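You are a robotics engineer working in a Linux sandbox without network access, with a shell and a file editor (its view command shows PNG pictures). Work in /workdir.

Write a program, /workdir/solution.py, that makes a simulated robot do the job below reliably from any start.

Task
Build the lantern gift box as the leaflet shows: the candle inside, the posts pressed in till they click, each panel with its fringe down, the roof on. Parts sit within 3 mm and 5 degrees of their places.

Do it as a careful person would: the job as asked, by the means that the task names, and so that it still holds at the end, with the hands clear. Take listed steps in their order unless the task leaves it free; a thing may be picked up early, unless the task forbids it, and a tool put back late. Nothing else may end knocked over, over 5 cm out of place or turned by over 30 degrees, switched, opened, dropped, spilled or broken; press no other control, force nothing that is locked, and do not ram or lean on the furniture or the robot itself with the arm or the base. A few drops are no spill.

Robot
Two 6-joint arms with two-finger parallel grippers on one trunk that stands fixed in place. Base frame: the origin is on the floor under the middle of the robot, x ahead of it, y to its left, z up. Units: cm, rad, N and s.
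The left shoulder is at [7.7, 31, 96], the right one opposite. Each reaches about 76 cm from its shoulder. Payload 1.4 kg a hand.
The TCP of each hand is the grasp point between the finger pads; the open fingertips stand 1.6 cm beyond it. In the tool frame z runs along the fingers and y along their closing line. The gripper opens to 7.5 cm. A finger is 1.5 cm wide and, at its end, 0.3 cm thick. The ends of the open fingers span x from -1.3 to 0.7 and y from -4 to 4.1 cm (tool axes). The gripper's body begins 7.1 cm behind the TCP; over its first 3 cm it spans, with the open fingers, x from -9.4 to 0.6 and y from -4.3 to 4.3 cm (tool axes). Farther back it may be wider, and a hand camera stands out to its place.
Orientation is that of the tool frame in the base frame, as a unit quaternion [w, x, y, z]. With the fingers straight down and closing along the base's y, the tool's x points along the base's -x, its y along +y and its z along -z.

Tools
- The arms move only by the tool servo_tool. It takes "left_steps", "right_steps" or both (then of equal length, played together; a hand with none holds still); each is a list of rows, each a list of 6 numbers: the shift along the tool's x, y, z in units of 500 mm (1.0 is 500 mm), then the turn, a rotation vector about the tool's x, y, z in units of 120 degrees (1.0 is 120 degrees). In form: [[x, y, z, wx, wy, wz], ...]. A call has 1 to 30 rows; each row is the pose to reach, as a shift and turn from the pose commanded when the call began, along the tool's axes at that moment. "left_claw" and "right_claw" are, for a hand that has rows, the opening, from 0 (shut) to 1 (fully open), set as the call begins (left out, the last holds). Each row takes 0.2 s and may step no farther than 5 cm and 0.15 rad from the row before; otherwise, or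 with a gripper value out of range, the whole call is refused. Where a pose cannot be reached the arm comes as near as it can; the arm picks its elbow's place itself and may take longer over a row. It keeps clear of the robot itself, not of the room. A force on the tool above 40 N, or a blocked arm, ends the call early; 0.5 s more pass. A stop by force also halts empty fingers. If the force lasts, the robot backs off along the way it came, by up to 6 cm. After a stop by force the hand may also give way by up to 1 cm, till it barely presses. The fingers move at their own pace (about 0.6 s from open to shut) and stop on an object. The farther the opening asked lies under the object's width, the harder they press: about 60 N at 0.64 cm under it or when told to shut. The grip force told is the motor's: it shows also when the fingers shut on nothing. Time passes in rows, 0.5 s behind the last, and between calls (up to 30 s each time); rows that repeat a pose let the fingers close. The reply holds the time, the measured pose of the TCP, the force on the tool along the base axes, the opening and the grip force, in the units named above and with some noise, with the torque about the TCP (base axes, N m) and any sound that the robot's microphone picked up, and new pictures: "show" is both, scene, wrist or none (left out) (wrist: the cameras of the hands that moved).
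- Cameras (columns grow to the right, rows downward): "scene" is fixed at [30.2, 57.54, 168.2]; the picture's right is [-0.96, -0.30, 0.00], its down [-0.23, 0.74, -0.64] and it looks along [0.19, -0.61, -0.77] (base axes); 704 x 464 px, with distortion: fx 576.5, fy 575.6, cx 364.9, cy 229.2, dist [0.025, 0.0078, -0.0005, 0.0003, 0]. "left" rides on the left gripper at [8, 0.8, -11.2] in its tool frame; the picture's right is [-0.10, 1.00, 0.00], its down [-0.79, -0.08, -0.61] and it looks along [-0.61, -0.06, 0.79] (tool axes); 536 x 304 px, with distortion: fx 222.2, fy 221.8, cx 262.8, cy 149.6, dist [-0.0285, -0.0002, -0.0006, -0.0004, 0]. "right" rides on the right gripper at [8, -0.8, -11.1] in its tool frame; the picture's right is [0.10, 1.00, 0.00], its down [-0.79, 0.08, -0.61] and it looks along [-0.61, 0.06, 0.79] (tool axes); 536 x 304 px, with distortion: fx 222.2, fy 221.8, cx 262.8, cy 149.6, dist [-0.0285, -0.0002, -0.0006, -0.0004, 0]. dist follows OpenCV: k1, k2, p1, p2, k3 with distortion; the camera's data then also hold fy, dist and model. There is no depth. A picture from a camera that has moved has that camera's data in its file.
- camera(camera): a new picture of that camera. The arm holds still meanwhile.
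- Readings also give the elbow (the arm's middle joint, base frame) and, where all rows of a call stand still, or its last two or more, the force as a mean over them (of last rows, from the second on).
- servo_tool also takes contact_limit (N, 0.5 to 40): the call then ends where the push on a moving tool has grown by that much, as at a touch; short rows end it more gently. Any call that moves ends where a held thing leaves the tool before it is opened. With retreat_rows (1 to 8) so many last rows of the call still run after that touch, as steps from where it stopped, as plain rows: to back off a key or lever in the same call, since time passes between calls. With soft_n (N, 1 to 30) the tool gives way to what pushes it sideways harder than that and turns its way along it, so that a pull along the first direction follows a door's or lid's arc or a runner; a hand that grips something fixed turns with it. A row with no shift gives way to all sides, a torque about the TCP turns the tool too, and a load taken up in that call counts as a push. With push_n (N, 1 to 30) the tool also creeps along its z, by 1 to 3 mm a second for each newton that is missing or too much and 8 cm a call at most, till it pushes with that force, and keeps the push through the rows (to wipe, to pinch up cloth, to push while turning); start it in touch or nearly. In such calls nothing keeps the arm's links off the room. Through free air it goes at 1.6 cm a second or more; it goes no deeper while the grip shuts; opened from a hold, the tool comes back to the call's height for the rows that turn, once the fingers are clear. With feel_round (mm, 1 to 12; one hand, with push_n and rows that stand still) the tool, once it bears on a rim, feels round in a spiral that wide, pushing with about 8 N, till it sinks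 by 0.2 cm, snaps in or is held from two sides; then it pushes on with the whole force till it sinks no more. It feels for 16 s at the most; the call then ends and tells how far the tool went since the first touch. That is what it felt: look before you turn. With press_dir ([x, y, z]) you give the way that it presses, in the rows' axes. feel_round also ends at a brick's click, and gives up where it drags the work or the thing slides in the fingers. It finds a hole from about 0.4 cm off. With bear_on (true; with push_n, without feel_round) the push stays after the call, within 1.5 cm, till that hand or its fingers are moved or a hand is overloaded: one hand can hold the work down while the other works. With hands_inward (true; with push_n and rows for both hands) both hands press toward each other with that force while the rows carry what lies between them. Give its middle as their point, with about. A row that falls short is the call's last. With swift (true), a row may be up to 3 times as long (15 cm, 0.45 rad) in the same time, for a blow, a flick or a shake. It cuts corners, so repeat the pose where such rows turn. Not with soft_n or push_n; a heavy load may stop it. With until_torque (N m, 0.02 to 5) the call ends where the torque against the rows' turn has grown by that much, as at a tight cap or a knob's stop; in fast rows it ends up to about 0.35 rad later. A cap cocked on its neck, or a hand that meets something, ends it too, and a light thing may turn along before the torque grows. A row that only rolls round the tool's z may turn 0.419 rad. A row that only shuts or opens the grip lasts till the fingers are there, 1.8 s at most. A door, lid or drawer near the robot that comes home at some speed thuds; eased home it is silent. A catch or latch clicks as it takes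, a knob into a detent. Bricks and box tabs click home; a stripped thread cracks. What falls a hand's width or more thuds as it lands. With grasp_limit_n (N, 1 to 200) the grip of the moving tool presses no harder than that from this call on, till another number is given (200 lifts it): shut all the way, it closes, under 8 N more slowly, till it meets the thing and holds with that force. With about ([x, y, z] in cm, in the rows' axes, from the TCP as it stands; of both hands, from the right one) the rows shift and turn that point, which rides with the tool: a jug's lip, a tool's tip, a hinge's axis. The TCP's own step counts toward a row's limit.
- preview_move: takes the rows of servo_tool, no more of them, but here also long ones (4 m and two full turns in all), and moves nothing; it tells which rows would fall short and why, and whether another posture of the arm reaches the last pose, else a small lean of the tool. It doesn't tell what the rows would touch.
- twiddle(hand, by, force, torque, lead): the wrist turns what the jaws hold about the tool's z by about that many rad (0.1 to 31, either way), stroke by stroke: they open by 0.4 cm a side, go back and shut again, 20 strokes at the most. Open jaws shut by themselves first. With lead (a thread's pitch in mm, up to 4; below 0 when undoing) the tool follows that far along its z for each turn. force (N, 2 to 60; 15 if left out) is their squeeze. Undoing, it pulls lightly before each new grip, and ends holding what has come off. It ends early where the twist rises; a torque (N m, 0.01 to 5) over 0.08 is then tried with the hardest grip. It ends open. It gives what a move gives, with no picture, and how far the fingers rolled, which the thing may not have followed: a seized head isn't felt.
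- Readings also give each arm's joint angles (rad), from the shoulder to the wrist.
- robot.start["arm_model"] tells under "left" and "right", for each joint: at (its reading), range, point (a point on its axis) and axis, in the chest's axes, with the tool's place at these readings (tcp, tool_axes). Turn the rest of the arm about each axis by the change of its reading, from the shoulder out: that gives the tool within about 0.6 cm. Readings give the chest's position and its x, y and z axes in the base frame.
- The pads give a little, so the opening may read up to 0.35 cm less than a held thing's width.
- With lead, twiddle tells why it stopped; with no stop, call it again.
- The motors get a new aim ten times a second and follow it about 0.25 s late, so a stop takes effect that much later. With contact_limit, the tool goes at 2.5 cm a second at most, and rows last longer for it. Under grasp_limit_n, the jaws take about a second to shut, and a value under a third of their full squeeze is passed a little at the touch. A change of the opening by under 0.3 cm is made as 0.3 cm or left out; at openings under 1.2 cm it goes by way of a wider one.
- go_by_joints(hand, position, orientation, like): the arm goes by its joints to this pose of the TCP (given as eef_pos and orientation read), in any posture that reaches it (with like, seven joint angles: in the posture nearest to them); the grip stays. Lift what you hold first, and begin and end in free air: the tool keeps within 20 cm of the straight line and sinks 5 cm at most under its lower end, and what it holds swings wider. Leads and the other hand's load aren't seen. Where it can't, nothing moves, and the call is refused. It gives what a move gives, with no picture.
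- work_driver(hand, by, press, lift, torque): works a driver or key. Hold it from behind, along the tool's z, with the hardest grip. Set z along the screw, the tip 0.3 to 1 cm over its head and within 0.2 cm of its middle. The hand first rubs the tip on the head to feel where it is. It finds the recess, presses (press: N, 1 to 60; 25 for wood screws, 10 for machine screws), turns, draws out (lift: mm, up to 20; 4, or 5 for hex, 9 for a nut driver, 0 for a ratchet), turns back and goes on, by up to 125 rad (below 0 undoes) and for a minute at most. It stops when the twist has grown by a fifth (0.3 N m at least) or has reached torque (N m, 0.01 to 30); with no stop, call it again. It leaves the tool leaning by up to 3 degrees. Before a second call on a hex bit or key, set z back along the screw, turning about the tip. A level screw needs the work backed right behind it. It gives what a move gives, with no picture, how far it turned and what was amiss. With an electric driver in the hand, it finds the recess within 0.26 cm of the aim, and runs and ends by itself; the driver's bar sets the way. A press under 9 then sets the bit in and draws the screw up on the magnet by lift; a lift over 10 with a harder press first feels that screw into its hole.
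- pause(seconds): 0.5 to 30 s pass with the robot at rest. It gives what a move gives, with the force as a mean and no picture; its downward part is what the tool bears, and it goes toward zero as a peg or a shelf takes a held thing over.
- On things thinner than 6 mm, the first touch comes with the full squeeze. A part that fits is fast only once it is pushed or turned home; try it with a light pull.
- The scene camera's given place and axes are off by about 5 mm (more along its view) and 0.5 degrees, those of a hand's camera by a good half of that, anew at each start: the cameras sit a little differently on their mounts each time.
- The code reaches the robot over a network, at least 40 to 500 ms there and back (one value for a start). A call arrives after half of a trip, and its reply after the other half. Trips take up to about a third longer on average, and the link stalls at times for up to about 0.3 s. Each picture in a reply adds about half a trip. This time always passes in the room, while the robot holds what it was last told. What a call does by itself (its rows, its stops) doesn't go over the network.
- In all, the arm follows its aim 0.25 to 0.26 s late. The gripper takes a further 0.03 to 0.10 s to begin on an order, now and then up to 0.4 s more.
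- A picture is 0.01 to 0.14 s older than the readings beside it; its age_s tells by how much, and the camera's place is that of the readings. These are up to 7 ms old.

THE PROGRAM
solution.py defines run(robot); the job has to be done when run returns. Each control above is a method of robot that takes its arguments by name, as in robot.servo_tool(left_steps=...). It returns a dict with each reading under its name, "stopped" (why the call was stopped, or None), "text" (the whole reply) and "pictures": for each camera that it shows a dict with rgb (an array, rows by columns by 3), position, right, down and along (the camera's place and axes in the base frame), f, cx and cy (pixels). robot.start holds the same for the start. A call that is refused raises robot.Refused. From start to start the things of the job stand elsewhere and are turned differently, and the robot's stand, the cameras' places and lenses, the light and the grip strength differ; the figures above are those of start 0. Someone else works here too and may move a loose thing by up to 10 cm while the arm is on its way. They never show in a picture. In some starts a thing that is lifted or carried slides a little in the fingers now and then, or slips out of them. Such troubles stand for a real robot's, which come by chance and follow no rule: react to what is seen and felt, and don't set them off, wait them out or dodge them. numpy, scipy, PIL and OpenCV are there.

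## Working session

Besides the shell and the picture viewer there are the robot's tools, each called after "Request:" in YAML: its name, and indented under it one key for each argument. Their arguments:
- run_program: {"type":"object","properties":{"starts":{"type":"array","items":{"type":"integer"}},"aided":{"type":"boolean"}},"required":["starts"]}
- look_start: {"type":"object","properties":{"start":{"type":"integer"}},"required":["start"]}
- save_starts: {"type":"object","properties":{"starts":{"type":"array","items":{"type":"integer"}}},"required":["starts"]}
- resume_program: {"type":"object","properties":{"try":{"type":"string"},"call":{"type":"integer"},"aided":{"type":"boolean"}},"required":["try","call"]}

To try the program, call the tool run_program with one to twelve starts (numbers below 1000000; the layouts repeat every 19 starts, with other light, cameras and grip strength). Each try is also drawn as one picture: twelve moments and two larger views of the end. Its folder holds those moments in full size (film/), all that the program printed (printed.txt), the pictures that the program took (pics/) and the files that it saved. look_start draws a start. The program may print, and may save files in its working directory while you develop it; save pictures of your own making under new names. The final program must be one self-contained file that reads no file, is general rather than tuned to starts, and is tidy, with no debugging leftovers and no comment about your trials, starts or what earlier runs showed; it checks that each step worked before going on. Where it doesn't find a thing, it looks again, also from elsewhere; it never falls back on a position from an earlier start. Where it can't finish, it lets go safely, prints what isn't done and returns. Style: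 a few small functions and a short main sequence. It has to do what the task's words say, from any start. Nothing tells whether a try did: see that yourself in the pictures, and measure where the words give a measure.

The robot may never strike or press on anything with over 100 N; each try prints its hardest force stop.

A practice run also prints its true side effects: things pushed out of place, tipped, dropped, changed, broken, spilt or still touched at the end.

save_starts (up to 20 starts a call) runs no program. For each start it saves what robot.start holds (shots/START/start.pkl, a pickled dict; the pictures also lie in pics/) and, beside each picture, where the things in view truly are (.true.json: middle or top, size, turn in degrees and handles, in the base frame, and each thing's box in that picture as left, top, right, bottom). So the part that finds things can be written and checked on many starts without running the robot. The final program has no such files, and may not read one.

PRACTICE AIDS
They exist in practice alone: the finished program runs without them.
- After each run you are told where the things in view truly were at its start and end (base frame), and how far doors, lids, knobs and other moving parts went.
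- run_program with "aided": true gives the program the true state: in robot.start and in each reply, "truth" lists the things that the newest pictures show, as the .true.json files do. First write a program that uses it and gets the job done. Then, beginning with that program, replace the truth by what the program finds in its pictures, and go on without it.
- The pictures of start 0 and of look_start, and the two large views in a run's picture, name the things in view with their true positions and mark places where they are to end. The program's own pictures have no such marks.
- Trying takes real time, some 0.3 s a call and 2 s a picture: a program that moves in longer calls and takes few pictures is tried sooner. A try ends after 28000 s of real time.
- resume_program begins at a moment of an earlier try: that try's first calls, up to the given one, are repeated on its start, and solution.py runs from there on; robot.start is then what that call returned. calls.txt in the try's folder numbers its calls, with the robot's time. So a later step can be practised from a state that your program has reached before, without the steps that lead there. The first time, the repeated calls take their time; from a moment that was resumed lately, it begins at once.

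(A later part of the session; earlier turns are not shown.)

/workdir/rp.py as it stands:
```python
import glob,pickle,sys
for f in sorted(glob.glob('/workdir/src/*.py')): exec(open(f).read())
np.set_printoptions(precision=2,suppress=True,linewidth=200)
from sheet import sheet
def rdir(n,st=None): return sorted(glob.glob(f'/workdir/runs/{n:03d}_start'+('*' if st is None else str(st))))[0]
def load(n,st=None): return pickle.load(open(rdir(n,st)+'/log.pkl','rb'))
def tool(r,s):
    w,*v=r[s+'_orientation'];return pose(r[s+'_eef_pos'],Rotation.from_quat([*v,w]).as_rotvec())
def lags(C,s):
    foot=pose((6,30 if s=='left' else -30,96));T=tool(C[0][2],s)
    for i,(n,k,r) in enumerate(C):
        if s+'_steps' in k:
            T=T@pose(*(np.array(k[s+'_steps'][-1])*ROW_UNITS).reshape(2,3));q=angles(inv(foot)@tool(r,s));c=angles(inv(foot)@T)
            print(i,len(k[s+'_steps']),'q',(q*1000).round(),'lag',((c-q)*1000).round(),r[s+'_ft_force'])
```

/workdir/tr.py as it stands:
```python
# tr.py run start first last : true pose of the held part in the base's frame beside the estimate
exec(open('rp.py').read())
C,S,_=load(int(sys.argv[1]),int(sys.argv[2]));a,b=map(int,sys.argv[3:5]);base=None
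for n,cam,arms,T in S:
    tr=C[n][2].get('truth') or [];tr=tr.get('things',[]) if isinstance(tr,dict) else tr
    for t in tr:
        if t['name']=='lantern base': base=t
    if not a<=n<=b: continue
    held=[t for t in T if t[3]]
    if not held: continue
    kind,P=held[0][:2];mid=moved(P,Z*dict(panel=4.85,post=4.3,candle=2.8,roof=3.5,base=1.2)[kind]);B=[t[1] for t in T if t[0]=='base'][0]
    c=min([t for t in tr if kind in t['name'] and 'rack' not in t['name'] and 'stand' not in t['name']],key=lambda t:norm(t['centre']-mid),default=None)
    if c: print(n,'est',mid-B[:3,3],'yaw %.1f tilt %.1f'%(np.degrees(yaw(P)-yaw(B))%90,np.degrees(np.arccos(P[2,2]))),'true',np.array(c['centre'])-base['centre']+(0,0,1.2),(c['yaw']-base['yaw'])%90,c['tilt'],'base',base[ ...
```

```bash
cd /workdir && awk '/^PLAN/{n++} n==5' runs/030_start178/out.txt | grep -v "trials\|settle" | cut -c1-118 | sed 's/stopped in.*hand)://; s/  */ /g' | head -75;  python3 tr.py 30 178 125 260 | cut -c1-112 | sed 's/  */ /g' | awk 'NR%2==1' | head -20
```

```text
PLAN 115 t254 post left 0.20 lean 20 install [48.88 6.32] [-4.6 4.6]
 look 118 l st0.95 ra0.94 ro1.00
 look 120 l st0.95 ra0.94 ro1.00
 look 122 l st0.98 ra0.96
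 took post 1.71 [-0.04 0.02 -0.25 0.01 0.02 -0.06]
 look 125 l st0.98 ra0.97 po0.94 held [ 0.01 -0.01 -0.02 0.04 0.09 -0.19]
 look 127 l ba0.94 ro0.95 po0.95 held [ 0.01 -0.01 -0.03 0.06 0.18 -0.24]
 look 131 l ba0.95 ro0.90 po0.95 held [ 0.01 -0.01 -0.04 0.04 0.26 -0.27]
 look 133 l ba0.93 ro0.87 po0.95 held [ 0.01 -0.01 -0.04 0.03 0.31 -0.28]
 hover [-0.05 -0.03 1.96 -0.27 -0.05 -0.16] aim [0. 0.] drift [0. 0.]
 down [-0.02 0.01 1.28 0.3 0.07 0.36]
 ! 135 None {'the left tool went since the first touch': [-0.19, 0.07, -0.04]}
 felt [-1.24 -0.96 1.99 0.46 0.02 0.44] False
 look 138 l ba0.93 ro0.86 po0.95 held [ 0.04 -0.01 -0.05 0.06 0.79 -0.33]
 end [-0.28 0. 1.99 0.36 0.7 4.49]
 look 143 r ba0.87 st0.98 ro0.75 po0.60 held [ 0.04 -0.01 -0.06 0.06 0.84 -0.34]
 look 144 r ba0.89 st0.97 ro0.70 po0.66 held [ 0. -0.02 0.37 0.05 -0.2 -0.79]
 look 145 r ba0.88 st0.98 ro0.70 po0.60 held [ 0.12 -0.02 0.55 0.07 0.52 -1.47]
 look 146 r ba0.87 st0.97 ro0.74 po0.55 held [ 0.27 -0.03 0.77 0.01 2.93 -2.26]
 look 148 l ba0.95 ro0.81 po0.96 held [-0.18 -0.03 0.47 -0.51 1.69 -2.54]
 look 151 l ba0.93 ro0.79 po1.00 held [-0.19 -0.04 0.44 -0.66 1.95 -2.35]
 hover [-0.01 0.07 2.11 0.26 0.01 -0.12] aim [0. 0.] drift [-0.01 0.01]
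 down [ 0.04 -0.09 1.07 0.16 0.05 0.02]
 press 12 [ 0.07 -0.12 1.08 0.36 0.31 0.23] False
 press 20 [-0.01 -0.2 1.1 0.59 0.7 0.27] False
 look 156 l ba0.91 ro0.78 po0.96 held [-0.19 -0.05 0.41 -0.71 1.9 -2.12]
 end [-0.09 -0.19 1.11 0.64 0.72 0.06]
 look 160 r ba0.87 st0.97 ro0.68 po0.61 held [-0.1 -0.03 0.28 -0.58 1.92 -1.89]
 look 161 r ba0.88 st0.97 ro0.70 po0.60 held [ 0.3 -0.01 0.95 -0.57 2.53 -1.81]
 look 162 r ba0.87 st0.98 ro0.71 po0.59 held [ 0.32 -0.01 1. -0.48 3.29 -1.67]
 look 163 r ba0.87 st0.98 ro0.71 po0.59 held [ 0.31 -0.01 1.04 -0.39 4.09 -1.55]
 look 165 l ba0.93 ro0.80 po0.90 held [-0. -0.01 0.68 -0.43 -1.7 -2.32]
 look 167 l ba0.94 ro0.84 po0.83 held [-0.03 -0.03 0.66 -0.67 -1.22 -2.65]
 hover [ 0.12 -0.01 2.04 0.29 0.64 -0.11] aim [0.15 0. ] drift [ 0.01 -0.05]
 down [0.09 0.03 0.84 0.03 0.04 0.07]
 press 12 [ 0.13 -0.14 0.75 0. 0.18 0.23] False
 press 20 [ 0.26 -0.16 0.78 0.27 0.17 0.6 ] False
 press 28 [ 0.28 -0.15 0.81 0.65 0.41 0.75] False
 press 36 [ 0.28 -0.13 0.8 0.77 0.58 1.02] False
 look 174 l ba0.92 ro0.86 po0.87 held [-0.09 -0.05 0.63 -0.73 -1.01 -2.82]
 end [ 0.31 -0.16 0.82 0.75 0.8 1.25]
 look 178 r ba0.87 st0.98 ro0.68 po0.58 held [-0.05 -0.04 0.69 -0.68 -1.44 -2.9 ]
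 look 179 r ba0.88 st0.98 ro0.73 po0.51 held [ 0.07 -0.03 0.87 -0.69 -0.44 -2.7 ]
 look 180 r ba0.87 st0.98 ro0.73 po0.50 held [ 0.04 -0.03 0.9 -0.66 0.56 -2.48]
 look 181 r ba0.88 st0.98 ro0.72 po0.53 held [ 0.06 -0.03 0.92 -0.57 1.04 -2.24]
 look 184 l ba0.94 ro0.82 po0.83 held [-0.08 -0.05 0.78 -0.83 -0.9 -2.95]
 look 188 l ba0.95 ro0.86 po0.83 held [-0.18 -0.07 0.79 -1.09 0.34 -3.21]
 hover [-0.16 0.05 2.16 0.27 1.46 0.41] aim [-0.15 0. ] drift [-0.02 -0.03]
 down [-0.19 -0.05 0.85 -0.08 0.18 0.23]
 press 12 [-0.2 -0.06 0.73 -0.23 0. 0.12] False
 press 20 [-0.18 -0.06 0.72 -0.14 -0.4 0.13] False
 press 28 [-0.15 -0.14 0.73 0.04 -0.58 0.08] False
 press 36 [-0.17 -0.16 0.73 0.15 -0.82 -0.07] False
 look 195 l ba0.90 ro0.76 po0.92 held [-0.22 -0.08 0.77 -1.18 0.55 -3.2 ]
 end [-0.1 -0.2 0.76 0.26 -0.65 -0.16]
 look 199 r ba0.87 st0.98 ro0.73 po0.62 held [ 0.09 -0.03 0.95 -1.35 2.55 -3.36]
 look 200 r ba0.87 st0.98 ro0.70 po0.51 held [ 0.37 -0.01 0.96 -1.18 1.13 -3.16]
 look 201 r ba0.87 st0.97 ro0.71 po0.56 held [ 0.33 -0.01 0.93 -0.98 -0.48 -2.82]
 look 202 r ba0.87 st0.97 ro0.74 po0.54 held [ 0.37 -0.01 0.91 -0.88 -1.5 -2.5 ]
 look 204 l ba0.94 ro0.89 po0.85 held [ 0.18 -0.03 0.75 -0.48 -3.55 -2.89]
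 look 208 l ba0.94 ro0.86 po0.83 held [ 0.18 -0.03 0.74 -0.43 -3.54 -2.77]
 hover [ 0.08 0.14 2.23 -0.22 0.04 -0.42] aim [0. 0.12] drift [-0.05 -0.06]
 down [0.03 0.13 0.82 0.13 0.25 0.03]
 press 12 [0.11 0.03 0.61 0.28 0.41 0.13] False
 press 20 [0.15 0.17 0.63 0.88 0.39 0.46] False
 press 28 [0.44 0.11 0.55 1.42 0.29 0.7 ] False
 press 36 [ 1.04 0.01 0.05 1.89 -0.29 0.35] False
 look 215 l ba0.87 ro0.86 po0.58 held [ 0.22 -0.04 0.72 -0.4 -3.25 -2.52]
 end [ 0.76 -0.36 0.01 1.41 0.6 0.12]
 look 219 r ba0.84 st0.98 ro0.65 held [ 0.22 -0.04 0.71 -0.39 -3.26 -2.51]
 look 220 r ba0.86 st0.97 ro0.66 po0.42 held [ 0.96 0.01 -0.69 -0.58 -0.1 -2.49]
 look 221 r ba0.87 st0.97 ro0.68 po0.65 held [ 1.01 0.02 -0.77 -0.66 1.69 -2.39]
 look 222 r ba0.88 st0.97 ro0.68 po0.52 held [ 0.92 0.01 -0.39 -0.64 1.79 -2.65]
 look 225 l ba0.94 ro0.77 po0.94 held [ 0.24 0.02 -0.45 -0.57 5.22 -2.83]
 look 229 l ba0.89 ro0.76 po0.90 held [ 0.11 -0. -0.41 -0.31 7.69 -1.9 ]
125 est [14.1 6.03 8.27] yaw 16.8 tilt 0.9 true [14.1 6. 8.2] 17.0 1 base [34.6, 0.0] 90.0 None
131 est [-4.52 -4.57 8.83] yaw 0.0 tilt 0.4 true [-4.6 -4.5 8.8] 0.0 1 base [34.6, 0.0] 90.0 None
138 est [-4.91 -4.05 8.69] yaw 4.5 tilt 0.8 true [-4.9 -4. 8.7] 4.0 1 base [33.9, 0.6] 86.0 None
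144 est [-5.13 -4.03 8.43] yaw 5.2 tilt 0.6 true [-5.1 -3.8 8.8] 4.0 1 base [33.9, 0.6] 86.0 None
146 est [-5.15 -3.87 7.97] yaw 6.7 tilt 3.7 true [-5.1 -3.9 8.8] 4.0 1 base [33.9, 0.6] 86.0 None
151 est [-4.84 -4.28 8.81] yaw 89.9 tilt 0.3 true [-4.8 -3.8 9.1] 87.0 2 base [33.9, 0.6] 86.0 None
160 est [-5.28 -3.86 8.92] yaw 0.0 tilt 1.7 true [-5.2 -3.5 9.1] 88.0 0 base [33.9, 0.6] 86.0 None
162 est [-5.23 -3.7 8.1 ] yaw 90.0 tilt 3.0 true [-5.2 -3.5 9.1] 88.0 0 base [33.9, 0.6] 86.0 None
165 est [-4.94 -4.58 9.25] yaw 0.6 tilt 5.7 true [-4.9 -4.1 9.9] 88.0 4 base [33.9, 0.6] 86.0 None
174 est [-5.13 -4.65 7.52] yaw 1.3 tilt 1.1 true [-5.1 -4.2 8.1] 88.0 3 base [33.9, 0.6] 86.0 None
179 est [-5.14 -4.23 8.47] yaw 1.3 tilt 1.9 true [-5.2 -4. 9.3] 88.0 3 base [33.9, 0.6] 86.0 None
181 est [-5.13 -4.24 8.43] yaw 0.9 tilt 3.4 true [-5.2 -4. 9.3] 88.0 3 base [33.9, 0.6] 86.0 None
188 est [-4.85 -4.24 8.86] yaw 0.4 tilt 1.5 true [-4.8 -3.7 9.5] 87.0 2 base [33.9, 0.6] 86.0 None
199 est [-5.23 -3.62 8.31] yaw 0.1 tilt 2.2 true [-5.2 -3.2 9.2] 86.0 1 base [33.9, 0.6] 86.0 None
201 est [-5.17 -3.39 8.25] yaw 89.6 tilt 1.0 true [-5.2 -3.3 9.2] 86.0 1 base [33.9, 0.6] 86.0 None
204 est [-4.74 -4.39 8.86] yaw 0.3 tilt 2.3 true [-4.7 -4.2 9.6] 87.0 2 base [33.9, 0.6] 86.0 None
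215 est [-5.39 -5.08 6.7 ] yaw 0.1 tilt 1.5 true [-5.5 -5.2 7.8] 88.0 23 base [33.9, 0.6] 86.0 None
220 est [-5.52 -3.85 9.92] yaw 0.5 tilt 4.5 true [-5.6 -5. 9.9] 88.0 24 base [33.9, 0.6] 86.0 None
222 est [-5.53 -3.94 9.65] yaw 0.8 tilt 6.4 true [-5.6 -5. 9.9] 88.0 24 base [33.9, 0.6] 86.0 None
229 est [-5.02 -4.4 8.64] yaw 89.0 tilt 2.8 true [-5.1 -4.7 8.7] 87.0 14 base [33.9, 0.6] 86.0 None
```

```bash
cd /workdir && ls && wc -l src/*.py && cat src/7_job.py
```

```text
a.py
ba.py
bias.py
bias2.py
bias3.py
brief.sh
crop.py
dbg.py
dev.py
dry.py
e.py
e_full.py
ed.py
ev.py
explib.py
fr.py
ka.py
kin.py
lg.py
mk.sh
mock.py
ok.py
pics
raw.py
reach.py
replay.py
rp.py
runs
sheet.py
shots
show.sh
solution.py
src
src_015
src_018
src_019
src_020
src_027
src_029
src_030
src_old
start0
t1.py
t10.py
t11.py
t12.py
t13.py
t14.py
t2.py
t3.py
t4.py
t5.py
t6.py
t7.py
t8.py
t9.py
tab.py
tk.py
tr.py
tx.py
v
vis0.py
  150 src/1_geometry.py
   71 src/2_filter.py
  224 src/3_vision.py
  207 src/4_arm.py
  203 src/5_bench.py
  168 src/6_plan.py
  249 src/7_job.py
 1272 total


# ---------------------------------------------------------------- taking and putting

GRIPPED = np.array([.07, .015, .07, .004, .015, .01])
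AIMS = [x * X + y * Y for x, y in [(0, 0), (0, 0), (.15, 0), (-.15, 0), (0, .12), (0, -.12), (.28, .05), (-.28, -.05)]]


def take(bench, move):
    """Closes the fingers on a part. Returns how far the part was off the planned grasp."""
    arm, part, grasp = move.arm, move.part, move.grasp
    way, root, planned = WAYS[part.kind], part.root(), part.pose()
    arm.move = move

    def above():
        if root.lost or norm(part.pose()[:3, 3] - planned[:3, 3]) > 4:
            raise Trouble(f'the {root.kind} has moved')
        return raised(part.pose() @ grasp, way.approach)

    arm.grip(way.opening)
    bench.travel(arm, above())
    bench.look(arm)
    bench.align(arm, above, way.tolerance)
    if not root.seen:
        root.lost = True
    arm.line(raised(above(), -way.approach - (part is bench.base)))
    bench.look(arm)
    if part is bench.base:
        arm.line(arm.pose())
    if root.lost or norm((inv(arm.pose()) @ part.pose() @ grasp)[:2, 3]) > 3 * way.tolerance:
        part.bad_grasps.append(grasp)
        raise Trouble(f'the {part.kind} is not between the fingers')
    arm.grip(0, way.squeeze)
    off = twist(inv(arm.pose()) @ part.pose() @ grasp)
    say('  took', part.kind, arm.opening, off * [1, 1, 1, 57, 57, 57])  #D
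    if abs(arm.opening - way.width) > min(.35, .6 * way.width):
        part.bad_grasps.append(grasp)
        raise Trouble(f'the fingers missed the {part.kind}')
    return pose(off[:3] * (1, 0, 1), off[3:] * Y)


def lift(bench, move):
    """Takes a part up, and looks how it hangs in the fingers."""
    arm, part, off = move.arm, move.part, take(bench, move)
    part.put(arm, off @ inv(move.grasp), free(0, 0))
    part.loosen(WAYS[part.kind].give * GRIPPED, arm.plumb())
    arm.load = part
    arm.line(raised(part.pose() @ move.grasp, 2.5), step=1)
    bench.look(arm)


def withdraw(arm):
    """Opens the fingers and rises clear of the part."""
    way, arm.load = WAYS[arm.move.part.kind], None
    arm.grip(way.opening)
    arm.line(raised(arm.pose(), way.approach + 1))


def put_down(bench, arm, place):
    """Stands the load on the table."""
    part, tool = arm.load, place @ inv(arm.held())
    bench.travel(arm, raised(tool, 2.5))
    arm.settle(raised(tool, 1.2), .4)
    arm.line(raised(tool, -.8))
    T = part.pose()
    part.put(None, pose((*T[:2, 3], TABLE), yaw(T) * Z), flat(.4, .04))
    withdraw(arm)
    bench.look(arm)


def carry(bench, move):
    if not move.arm.load:
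        lift(bench, move)
    put_down(bench, move.arm, move.seat)


def drag(bench, move):
    """Slides a holder over the table by one of the parts that stand in it."""
    arm, handle, holder = move.arm, move.part, move.part.parent
    shift = (move.seat - handle.pose())[:3, 3]
    take(bench, move)
    start, home = arm.pose(), holder.pose()
    arm.line(pose(shift * (1 + 1.2 / norm(shift))) @ arm.aim(), step=1)
    arm.line(arm.pose())
    T = arm.pose() @ inv(start) @ home
    holder.put(None, pose((*T[:2, 3], TABLE), yaw(T) * Z), flat(.7, .07))
    handle.loosen((.2 * (holder is bench.rack), 0, 0, 0, 0, 0))
    withdraw(arm)
    bench.look(arm)
    holder.drawn = holder.drawn + (holder.pose() - home)[:3, 3]


def set_in(bench, arm, holder, seat):
    """Sets the load into a seat in a holder's frame, and tells if it went in. Each miss corrects the next aim."""
    part, way, start = arm.load, WAYS[arm.load.kind], holder.pose()
    if holder is not bench.base:
        way = way._replace(sinks=1.5, entered=.4, presses=())

    def tool(height):
        if holder.lost or norm((holder.pose() - start)[:3, 3]) > 2.5:
            raise Trouble(f'the {holder.kind} has moved')
        return holder.pose() @ seat @ pose(aim - drift + height * Z) @ inv(arm.held())

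    def offset():
        return (moved(inv(holder.pose() @ seat) @ part.pose(), part.foot) - part.foot).mean(0)

    def entered():
        return offset()[2] < way.sinks - way.entered

    rel = lambda: twist(inv(holder.pose() @ seat) @ part.pose()) * [1, 1, 1, 57, 57, 57]  #D
    aim = drift = 0 * Z
    if leeway(arm.solve(tool(way.sinks + .6))) < 0:
        return False
    part.holes.append((holder, seat))
    bench.travel(arm, tool(way.sinks + 2.5))
    bench.look(arm)
    for aim in AIMS:
        bench.align(arm, lambda: tool(way.sinks + .6), .12)
        arm.snapped = False
        say('  hover', rel(), 'aim', aim[:2], 'drift', drift[:2])  #D
        arm.line(tool(way.sinks - 2 * way.entered), step=.4)
        say('  down', rel())  #D
        miss = (offset() - aim).clip(-.25, .25) * (1, 1, 0)
        if way.presses and not entered() and abs(miss).max() < .25:
            arm.feel()
            say('  felt', rel(), arm.snapped)  #D
        elif entered():
            arm.line(tool(0 if way.presses else -.6), contact_limit=10)
        for force in way.presses:
            if entered() and not arm.snapped:
                arm.press(force)
                say('  press', force, rel(), arm.snapped)  #D
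        holder.loosen(flat(.15, .01))
        part.loosen(way.give * GRIPPED, arm.plumb())
        bench.look(arm)
        say('  end', rel())  #D
        if arm.snapped if way.presses else abs(offset()).max() < .45:
            leave(bench, arm, holder, seat)
            return True
        print(f'The {part.kind} missed its seat.')
        arm.line(raised(arm.pose(), max(0, way.sinks + 1.2 - offset()[2])))
        if holder is bench.base:
            bench.witness(arm)
            if norm((arm.held() @ arm.move.grasp)[:3, 3] * (2, 1, 1)) > 2:
                break
        drift = drift + .6 * miss
    return False


def leave(bench, arm, holder, seat):
    """Lets go of a seated part and checks that it stays."""
    part = arm.load
    part.put(holder, seat, free(.08, .01))
    withdraw(arm)
    bench.look(arm)
    say('  left at', bench.state.x[part.slot] * [1, 1, 1, 57, 57, 57], part.match)  #D
    if part.match is not None and part.match < .4:
        part.lose()
        raise Trouble(f'the {part.kind} did not stay in its place')


def put_away(bench, arm):
    """Frees the hand: a post or panel goes back into its holder, all else onto the table."""
    part = arm.load
    if part and (part in bench.loose or not set_in(bench, arm, *part.holes[0])):
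        place = vacant_places(bench, part, (36, .8 * arm.foot[1, 3]))[0]
        put_down(bench, arm, place @ pose(turn=yaw(part.pose()) * Z))


def install(bench, move):
    if not move.arm.load:
        lift(bench, move)
    if not set_in(bench, move.arm, bench.base, move.seat):
        put_away(bench, move.arm)
        raise Trouble(f'the {move.part.kind} does not go in')


def back_off(bench):
    """Takes the hands up and out of the way, and notes what has left them."""
    for arm in bench.arms:
        if arm.load and arm.opening < .4 * WAYS[arm.load.kind].width:
            arm.load.lose()
            arm.load = None
        if arm in bench.busy:
            if not arm.load:
                arm.grip(min(arm.opening + 1.5, 7.5))
            arm.follow(climb(arm, arm.pose(), min(arm.pose()[2, 3] + 9, 100)))
            bench.look(arm)


def persist(bench, step):
    """Does a step, and after a trouble looks again and tries anew."""
    for attempts_left in (3, 2, 1, 0):
        try:
            return step()
        except Trouble as trouble:
            say('TROUBLE', trouble)  #D
            print(f'Trouble: {trouble}.')
            back_off(bench)
            if not attempts_left:
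                raise


# ---------------------------------------------------------------- the job

def advance(bench, source):
    """Makes the next move for a source, or carries on with the one that is begun. Returns the part that it took."""
    for thing in [bench.base, source] + source.parts:
        bench.locate(thing.root())
    begun = [arm.move for arm in bench.arms if arm.load]
    move = begun[0] if begun else choose(bench, source)
    tell_plan(move)  #D
    move.action(bench, move)
    return move.part


def finish(bench, source):
    """Brings the base to its work place, or installs the parts of another source."""
    for _ in range(len(source.parts) + 5):
        if persist(bench, lambda: advance(bench, source)) in source.parts and not bench.left(source):
            return
    raise Trouble(f'the {source.kind} does not get within reach')


def build(bench):
    bench.rest()
    bench.look()
    for arm in bench.arms:
        bench.survey(arm, LOOKOUTS[:3])
    for thing in bench.loose:
        bench.locate(thing)
    for kind in ('base', *ORDER):
        finish(bench, getattr(bench, kind))


def run(robot):
    bench = Bench(robot)
    try:
        build(bench)
        print('The lantern is built.')
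    except (Trouble, robot.Refused) as trouble:
        missing = [part.kind for kind in ORDER for part in bench.left(getattr(bench, kind))]
        print(f'Stopped: {trouble}. Not done: {", ".join(missing)}.')
    for arm in bench.arms:
        with suppress(Trouble, robot.Refused):
            persist(bench, lambda: put_away(bench, arm))
    with suppress(Trouble, robot.Refused):
        bench.rest()
    bench.look()  #D
```

```bash
cd /workdir && cat src/5_bench.py
```

```text
# ---------------------------------------------------------------- the workbench: looking and moving about

UPRIGHT = free(.04, .006)
SLIDE = np.array([.2, .04, .8, .01, .08, .02])
HAND_CAMERA = box(6, 5, -15, -9, HAND, at=(8.5, 0))
CELLS = grid(np.arange(30, 72, 11), np.arange(-50, 56, 11)) + TABLE * Z
LOOKOUTS = [(30, 30, -.3), (32, 16, -.9), (36, 12, .1), (30, 38, .3), (22, 24, -.2), (38, 28, -.6), (24, 8, -.6)]
Fit = namedtuple('Fit', 'score share local x P')


class Bench:
    """Both arms and all things on the table."""

    def __init__(self, robot):
        self.robot, self.state = robot, Filter()
        self.arms = [Arm(robot, self.state, side) for side in ('left', 'right')]
        self.camera = Thing(self.state, 'camera', None, camera_pose(robot.start['pictures']['scene']), free(.5, .009))
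        self.base, self.stand, self.rack, self.roof, self.candle = self.loose = [
            Thing(self.state, kind) for kind in ('base', 'stand', 'rack', 'roof', 'candle')]
        self.posts = [Thing(self.state, 'post', self.stand, pose((x, y, 2.2)), UPRIGHT) for x, y in CORNERS * 2.8]
        self.panels = [Thing(self.state, 'panel', self.rack, pose((0, y, .8)), UPRIGHT) for y in (-5.55, -1.85, 1.85, 5.55)]
        self.stand.parts, self.rack.parts = self.posts, self.panels
        self.all, self.busy = self.loose + self.posts + self.panels, set(self.arms)

    def things(self):
        return [thing for thing in self.all if not thing.root().lost]

    def group(self, root):
        return [thing for thing in self.all if thing.root() is root]

    def contents(self, holder):
        """What stands in a holder, from front to back."""
        return sorted(self.group(holder)[1:], key=lambda part: part.pose()[0, 3])

    def left(self, source):
        return [part for part in source.parts if self.base not in (part, part.parent)]

    def nearest(self, thing):
        return min(self.arms, key=lambda arm: norm((thing.pose() - arm.foot)[:2, 3]))

    def trial(self, view, root, spread, T=None, handicap=0):
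        """What a fit would give if the thing had moved so much, or stood at T."""
        x, P, local, lost = self.state.x.copy(), self.state.P.copy(), root.local, root.lost
        if T is None:
            root.loosen(spread, root.parent and root.parent.plumb())
        else:
            root.put(None, T, spread)
        hits = fit(view, self.group(root), self.things())
        share = np.mean(hits) if len(hits) >= 15 else None
        result = Fit(share - handicap * (1 + 80 / len(hits)) if share else 0, share, root.local, self.state.x, self.state.P)
        self.state.x, self.state.P, root.local, root.lost = x, P, local, lost
        return result

    def elsewhere(self, view, root):
        """Trials in the holes that the thing was over, and at the free places where the picture looks like it."""
        bodies = [(thing.solids, np.eye(4) if thing is root else thing.local) for thing in self.group(root)]
        taken = [thing.pose()[:3, 3] for thing in self.things() if thing.parent is None and thing is not root]
        cells = CELLS if root.local is None else CELLS[norm((CELLS - root.pose()[:3, 3])[:, :2], axis=1) < 25]
        places = [] if root in self.posts + self.panels else search(view, bodies, cells, PERIOD[root.kind], taken)
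        return ([self.trial(view, root, flat(.15, .02), holder.pose() @ local, handicap=.1) for holder, local in root.holes]
                + [self.trial(view, root, flat(1, .1), T, handicap=.16) for score, T in places if score > .3])

    def follow(self, view, root):
        """Fits a thing and all that rides on it to the view, first as if it had kept still."""
        trials, bare = [], 1
        if not root.lost:
            spread = SLIDE if root.parent else np.array(flat(.6, .06))
            trials, bare = [self.trial(view, root, .03 * spread)], view.bare(self.group(root))
            if trials[0].share is None:
                return
            if trials[0].share < (.88 if root.parent else .75):
                trials.append(self.trial(view, root, spread, handicap=.05))
        if not root.parent and bare > .12 and all(trial.score < .6 for trial in trials):
            trials += self.elsewhere(view, root)
        if root.parent: say('    trials', np.array([t.share for t in trials]))  #D
        best = max(trials, key=lambda trial: trial.score, default=None)
        if best and best.score > .4:
            root.lost, (_, root.seen, root.local, self.state.x, self.state.P) = False, best
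        elif not root.parent and bare > .5:
            root.lost = True

    def look(self, arm=None):
        """Takes a picture and corrects all that it shows."""
        if arm:
            arm.call([[0] * 6], show='wrist')
        picture = arm.reply['pictures'][arm.side] if arm else self.robot.camera(camera='scene')['pictures']['scene']
        blinds = [(hand_solids(each.opening, .4), each.pose()) for each in self.arms]
        view = View(picture, arm.camera if arm else self.camera, blinds)
        for root in sorted((thing for thing in self.all if thing.root() is thing), key=lambda thing: thing.lost):
            root.seen = None
            self.follow(view, root)
        return view

    def survey(self, arm, lookouts):
        side = np.sign(arm.foot[1, 3])
        for x, y, heading in lookouts:
            self.travel(arm, pose((x, side * y, 98)) @ pointing(side * heading, .35))
            self.look(arm)

    def locate(self, thing):
        """Looks for a lost thing from everywhere."""
        if thing.lost:
            self.rest()
            self.look()
        for arm, lookout in product(self.arms, LOOKOUTS):
            if thing.lost:
                self.survey(arm, [lookout])
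        if thing.lost:
            raise Trouble(f'the {thing.kind} is nowhere to be seen')

    def obstacles(self, ignore):
        return [thing for thing in self.things() if thing not in ignore and thing.root().parent is None]

    def room(self, points, ignore=()):
        """How far these points are from all things on the table."""
        local = [(moved(inv(thing.pose()), points), thing.solids) for thing in self.obstacles(ignore)]
        return min((distance(at[norm(at, axis=1) < 16], solids) for at, solids in local), default=9)

    def hand_room(self, T, opening, ignore):
        """How far a hand at T is from all things on the table."""
        edges = [moved(inv(T) @ thing.pose(), thing.outline[:, :3]) for thing in self.obstacles(ignore)]
        inward = distance(np.vstack(edges), hand_solids(opening, 0) + [HAND_CAMERA]) if edges else 9
        return min(inward, self.room(moved(T, hand_points(opening)), ignore))

    def move(self, arm, goal):
        """Goes up, across and down to the goal, no higher than it takes to clear everything."""
        start, points, routes = arm.aim(), hand_points(arm.opening), []
        sag = np.clip((start - arm.pose())[2, 3], 0, 3)
        if arm.load:
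            points = np.vstack([points, moved(arm.held(), arm.load.outline[::2, :3])])
        for level in max(start[2, 3], goal[2, 3]) + np.arange(0, 22, 2):
            up, down = climb(arm, start, level), climb(arm, goal, level)[::-1]
            sweep = [moved(arm.pose(q), points) - sag * Z for q in [up[-1]] + between(up[-1], down[0], 3)]
            gap = min(min(self.room(at), at[:, 2].min() - TABLE + 1) for at in sweep)
            routes.append((gap, up[2::2] + [up[-1], down[0]] + down[1:]))
            if gap > 3:
                break
        self.busy.add(arm)
        stopped = arm.follow(max(routes, key=lambda route: route[0])[1])
        if stopped:
            raise Trouble(stopped)

    def rest(self, but=None):
        """Parks the arms at the sides."""
        for arm in self.arms:
            if arm in self.busy and arm is not but:
                outward = pose(turn=.95 * np.sign(arm.foot[1, 3]) * Z)
                self.move(arm, arm.foot @ outward @ pose((27, 0, 4)) @ pointing(0, .35))
                self.busy.remove(arm)

    def travel(self, arm, goal):
        self.rest(but=arm)
        self.move(arm, goal)

    def witness(self, arm):
        """Looks at a load from its side with the other hand's camera, which shows how it has slid in the fingers."""
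        other, T, views = self.arms[arm is self.arms[0]], arm.load.pose(), []
        for turn, away in product(np.arange(-.9, 1, .3), (22, 28, 34)):
            heading = np.arctan2(*(T - other.foot)[1::-1, 3]) + turn
            ahead = pose(turn=heading * Z)[:3, 0]
            goal = pose(T[:3, 3] - away * ahead + 13 * Z) @ pointing(heading, .6)
            if leeway(other.solve(goal)) > .1 and goal[0, 3] > 22 and norm((goal - arm.foot)[:2, 3]) > 33:
                views.append((abs(ahead @ arm.pose()[:3, 1]) - .02 * away - .2 * abs(turn), goal))
        if views:
            other.grip(7.5)
            self.move(other, max(views, key=lambda view: view[0])[1])
            for doubt in (.1, 1, 1, 1):
                arm.load.loosen(doubt * (SLIDE + (.6, 0, 0, 0, 0, 0)), arm.plumb())
                self.look(other)
                if (arm.load.seen or 0) > .8:
                    break

    def align(self, arm, goal, within):
        """Settles at a goal that depends on what is seen, till what is seen agrees."""
        for _ in range(4):
            arm.settle(goal(), within)
            self.look(arm)
            if arm.miss(goal()) < within:
                break


def climb(arm, T, level):
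    """Motor angles that take the tool straight up to a level, leaning where it would else not reach."""
    path, foot = [arm.solve(T)], arm.held()[:3, 3]
    while T[2, 3] < level - .5:
        T = raised(T, 1.5)
        for _ in range(12):
            if leeway(arm.solve(T)) > .04:
                break
            pivot = pose(moved(T, foot))
            outward = np.cross(pivot[:3, 3] - arm.foot[:3, 3], Z)
            T = pivot @ pose(turn=.04 * outward / norm(outward)) @ inv(pivot) @ T
        else:
            break
        path.append(arm.solve(T))
    return path


@lru_cache
def hand_points(opening):
    return np.vstack([solid.outline[::4, :3] for solid in hand_solids(opening, 0) + [HAND_CAMERA]])
```

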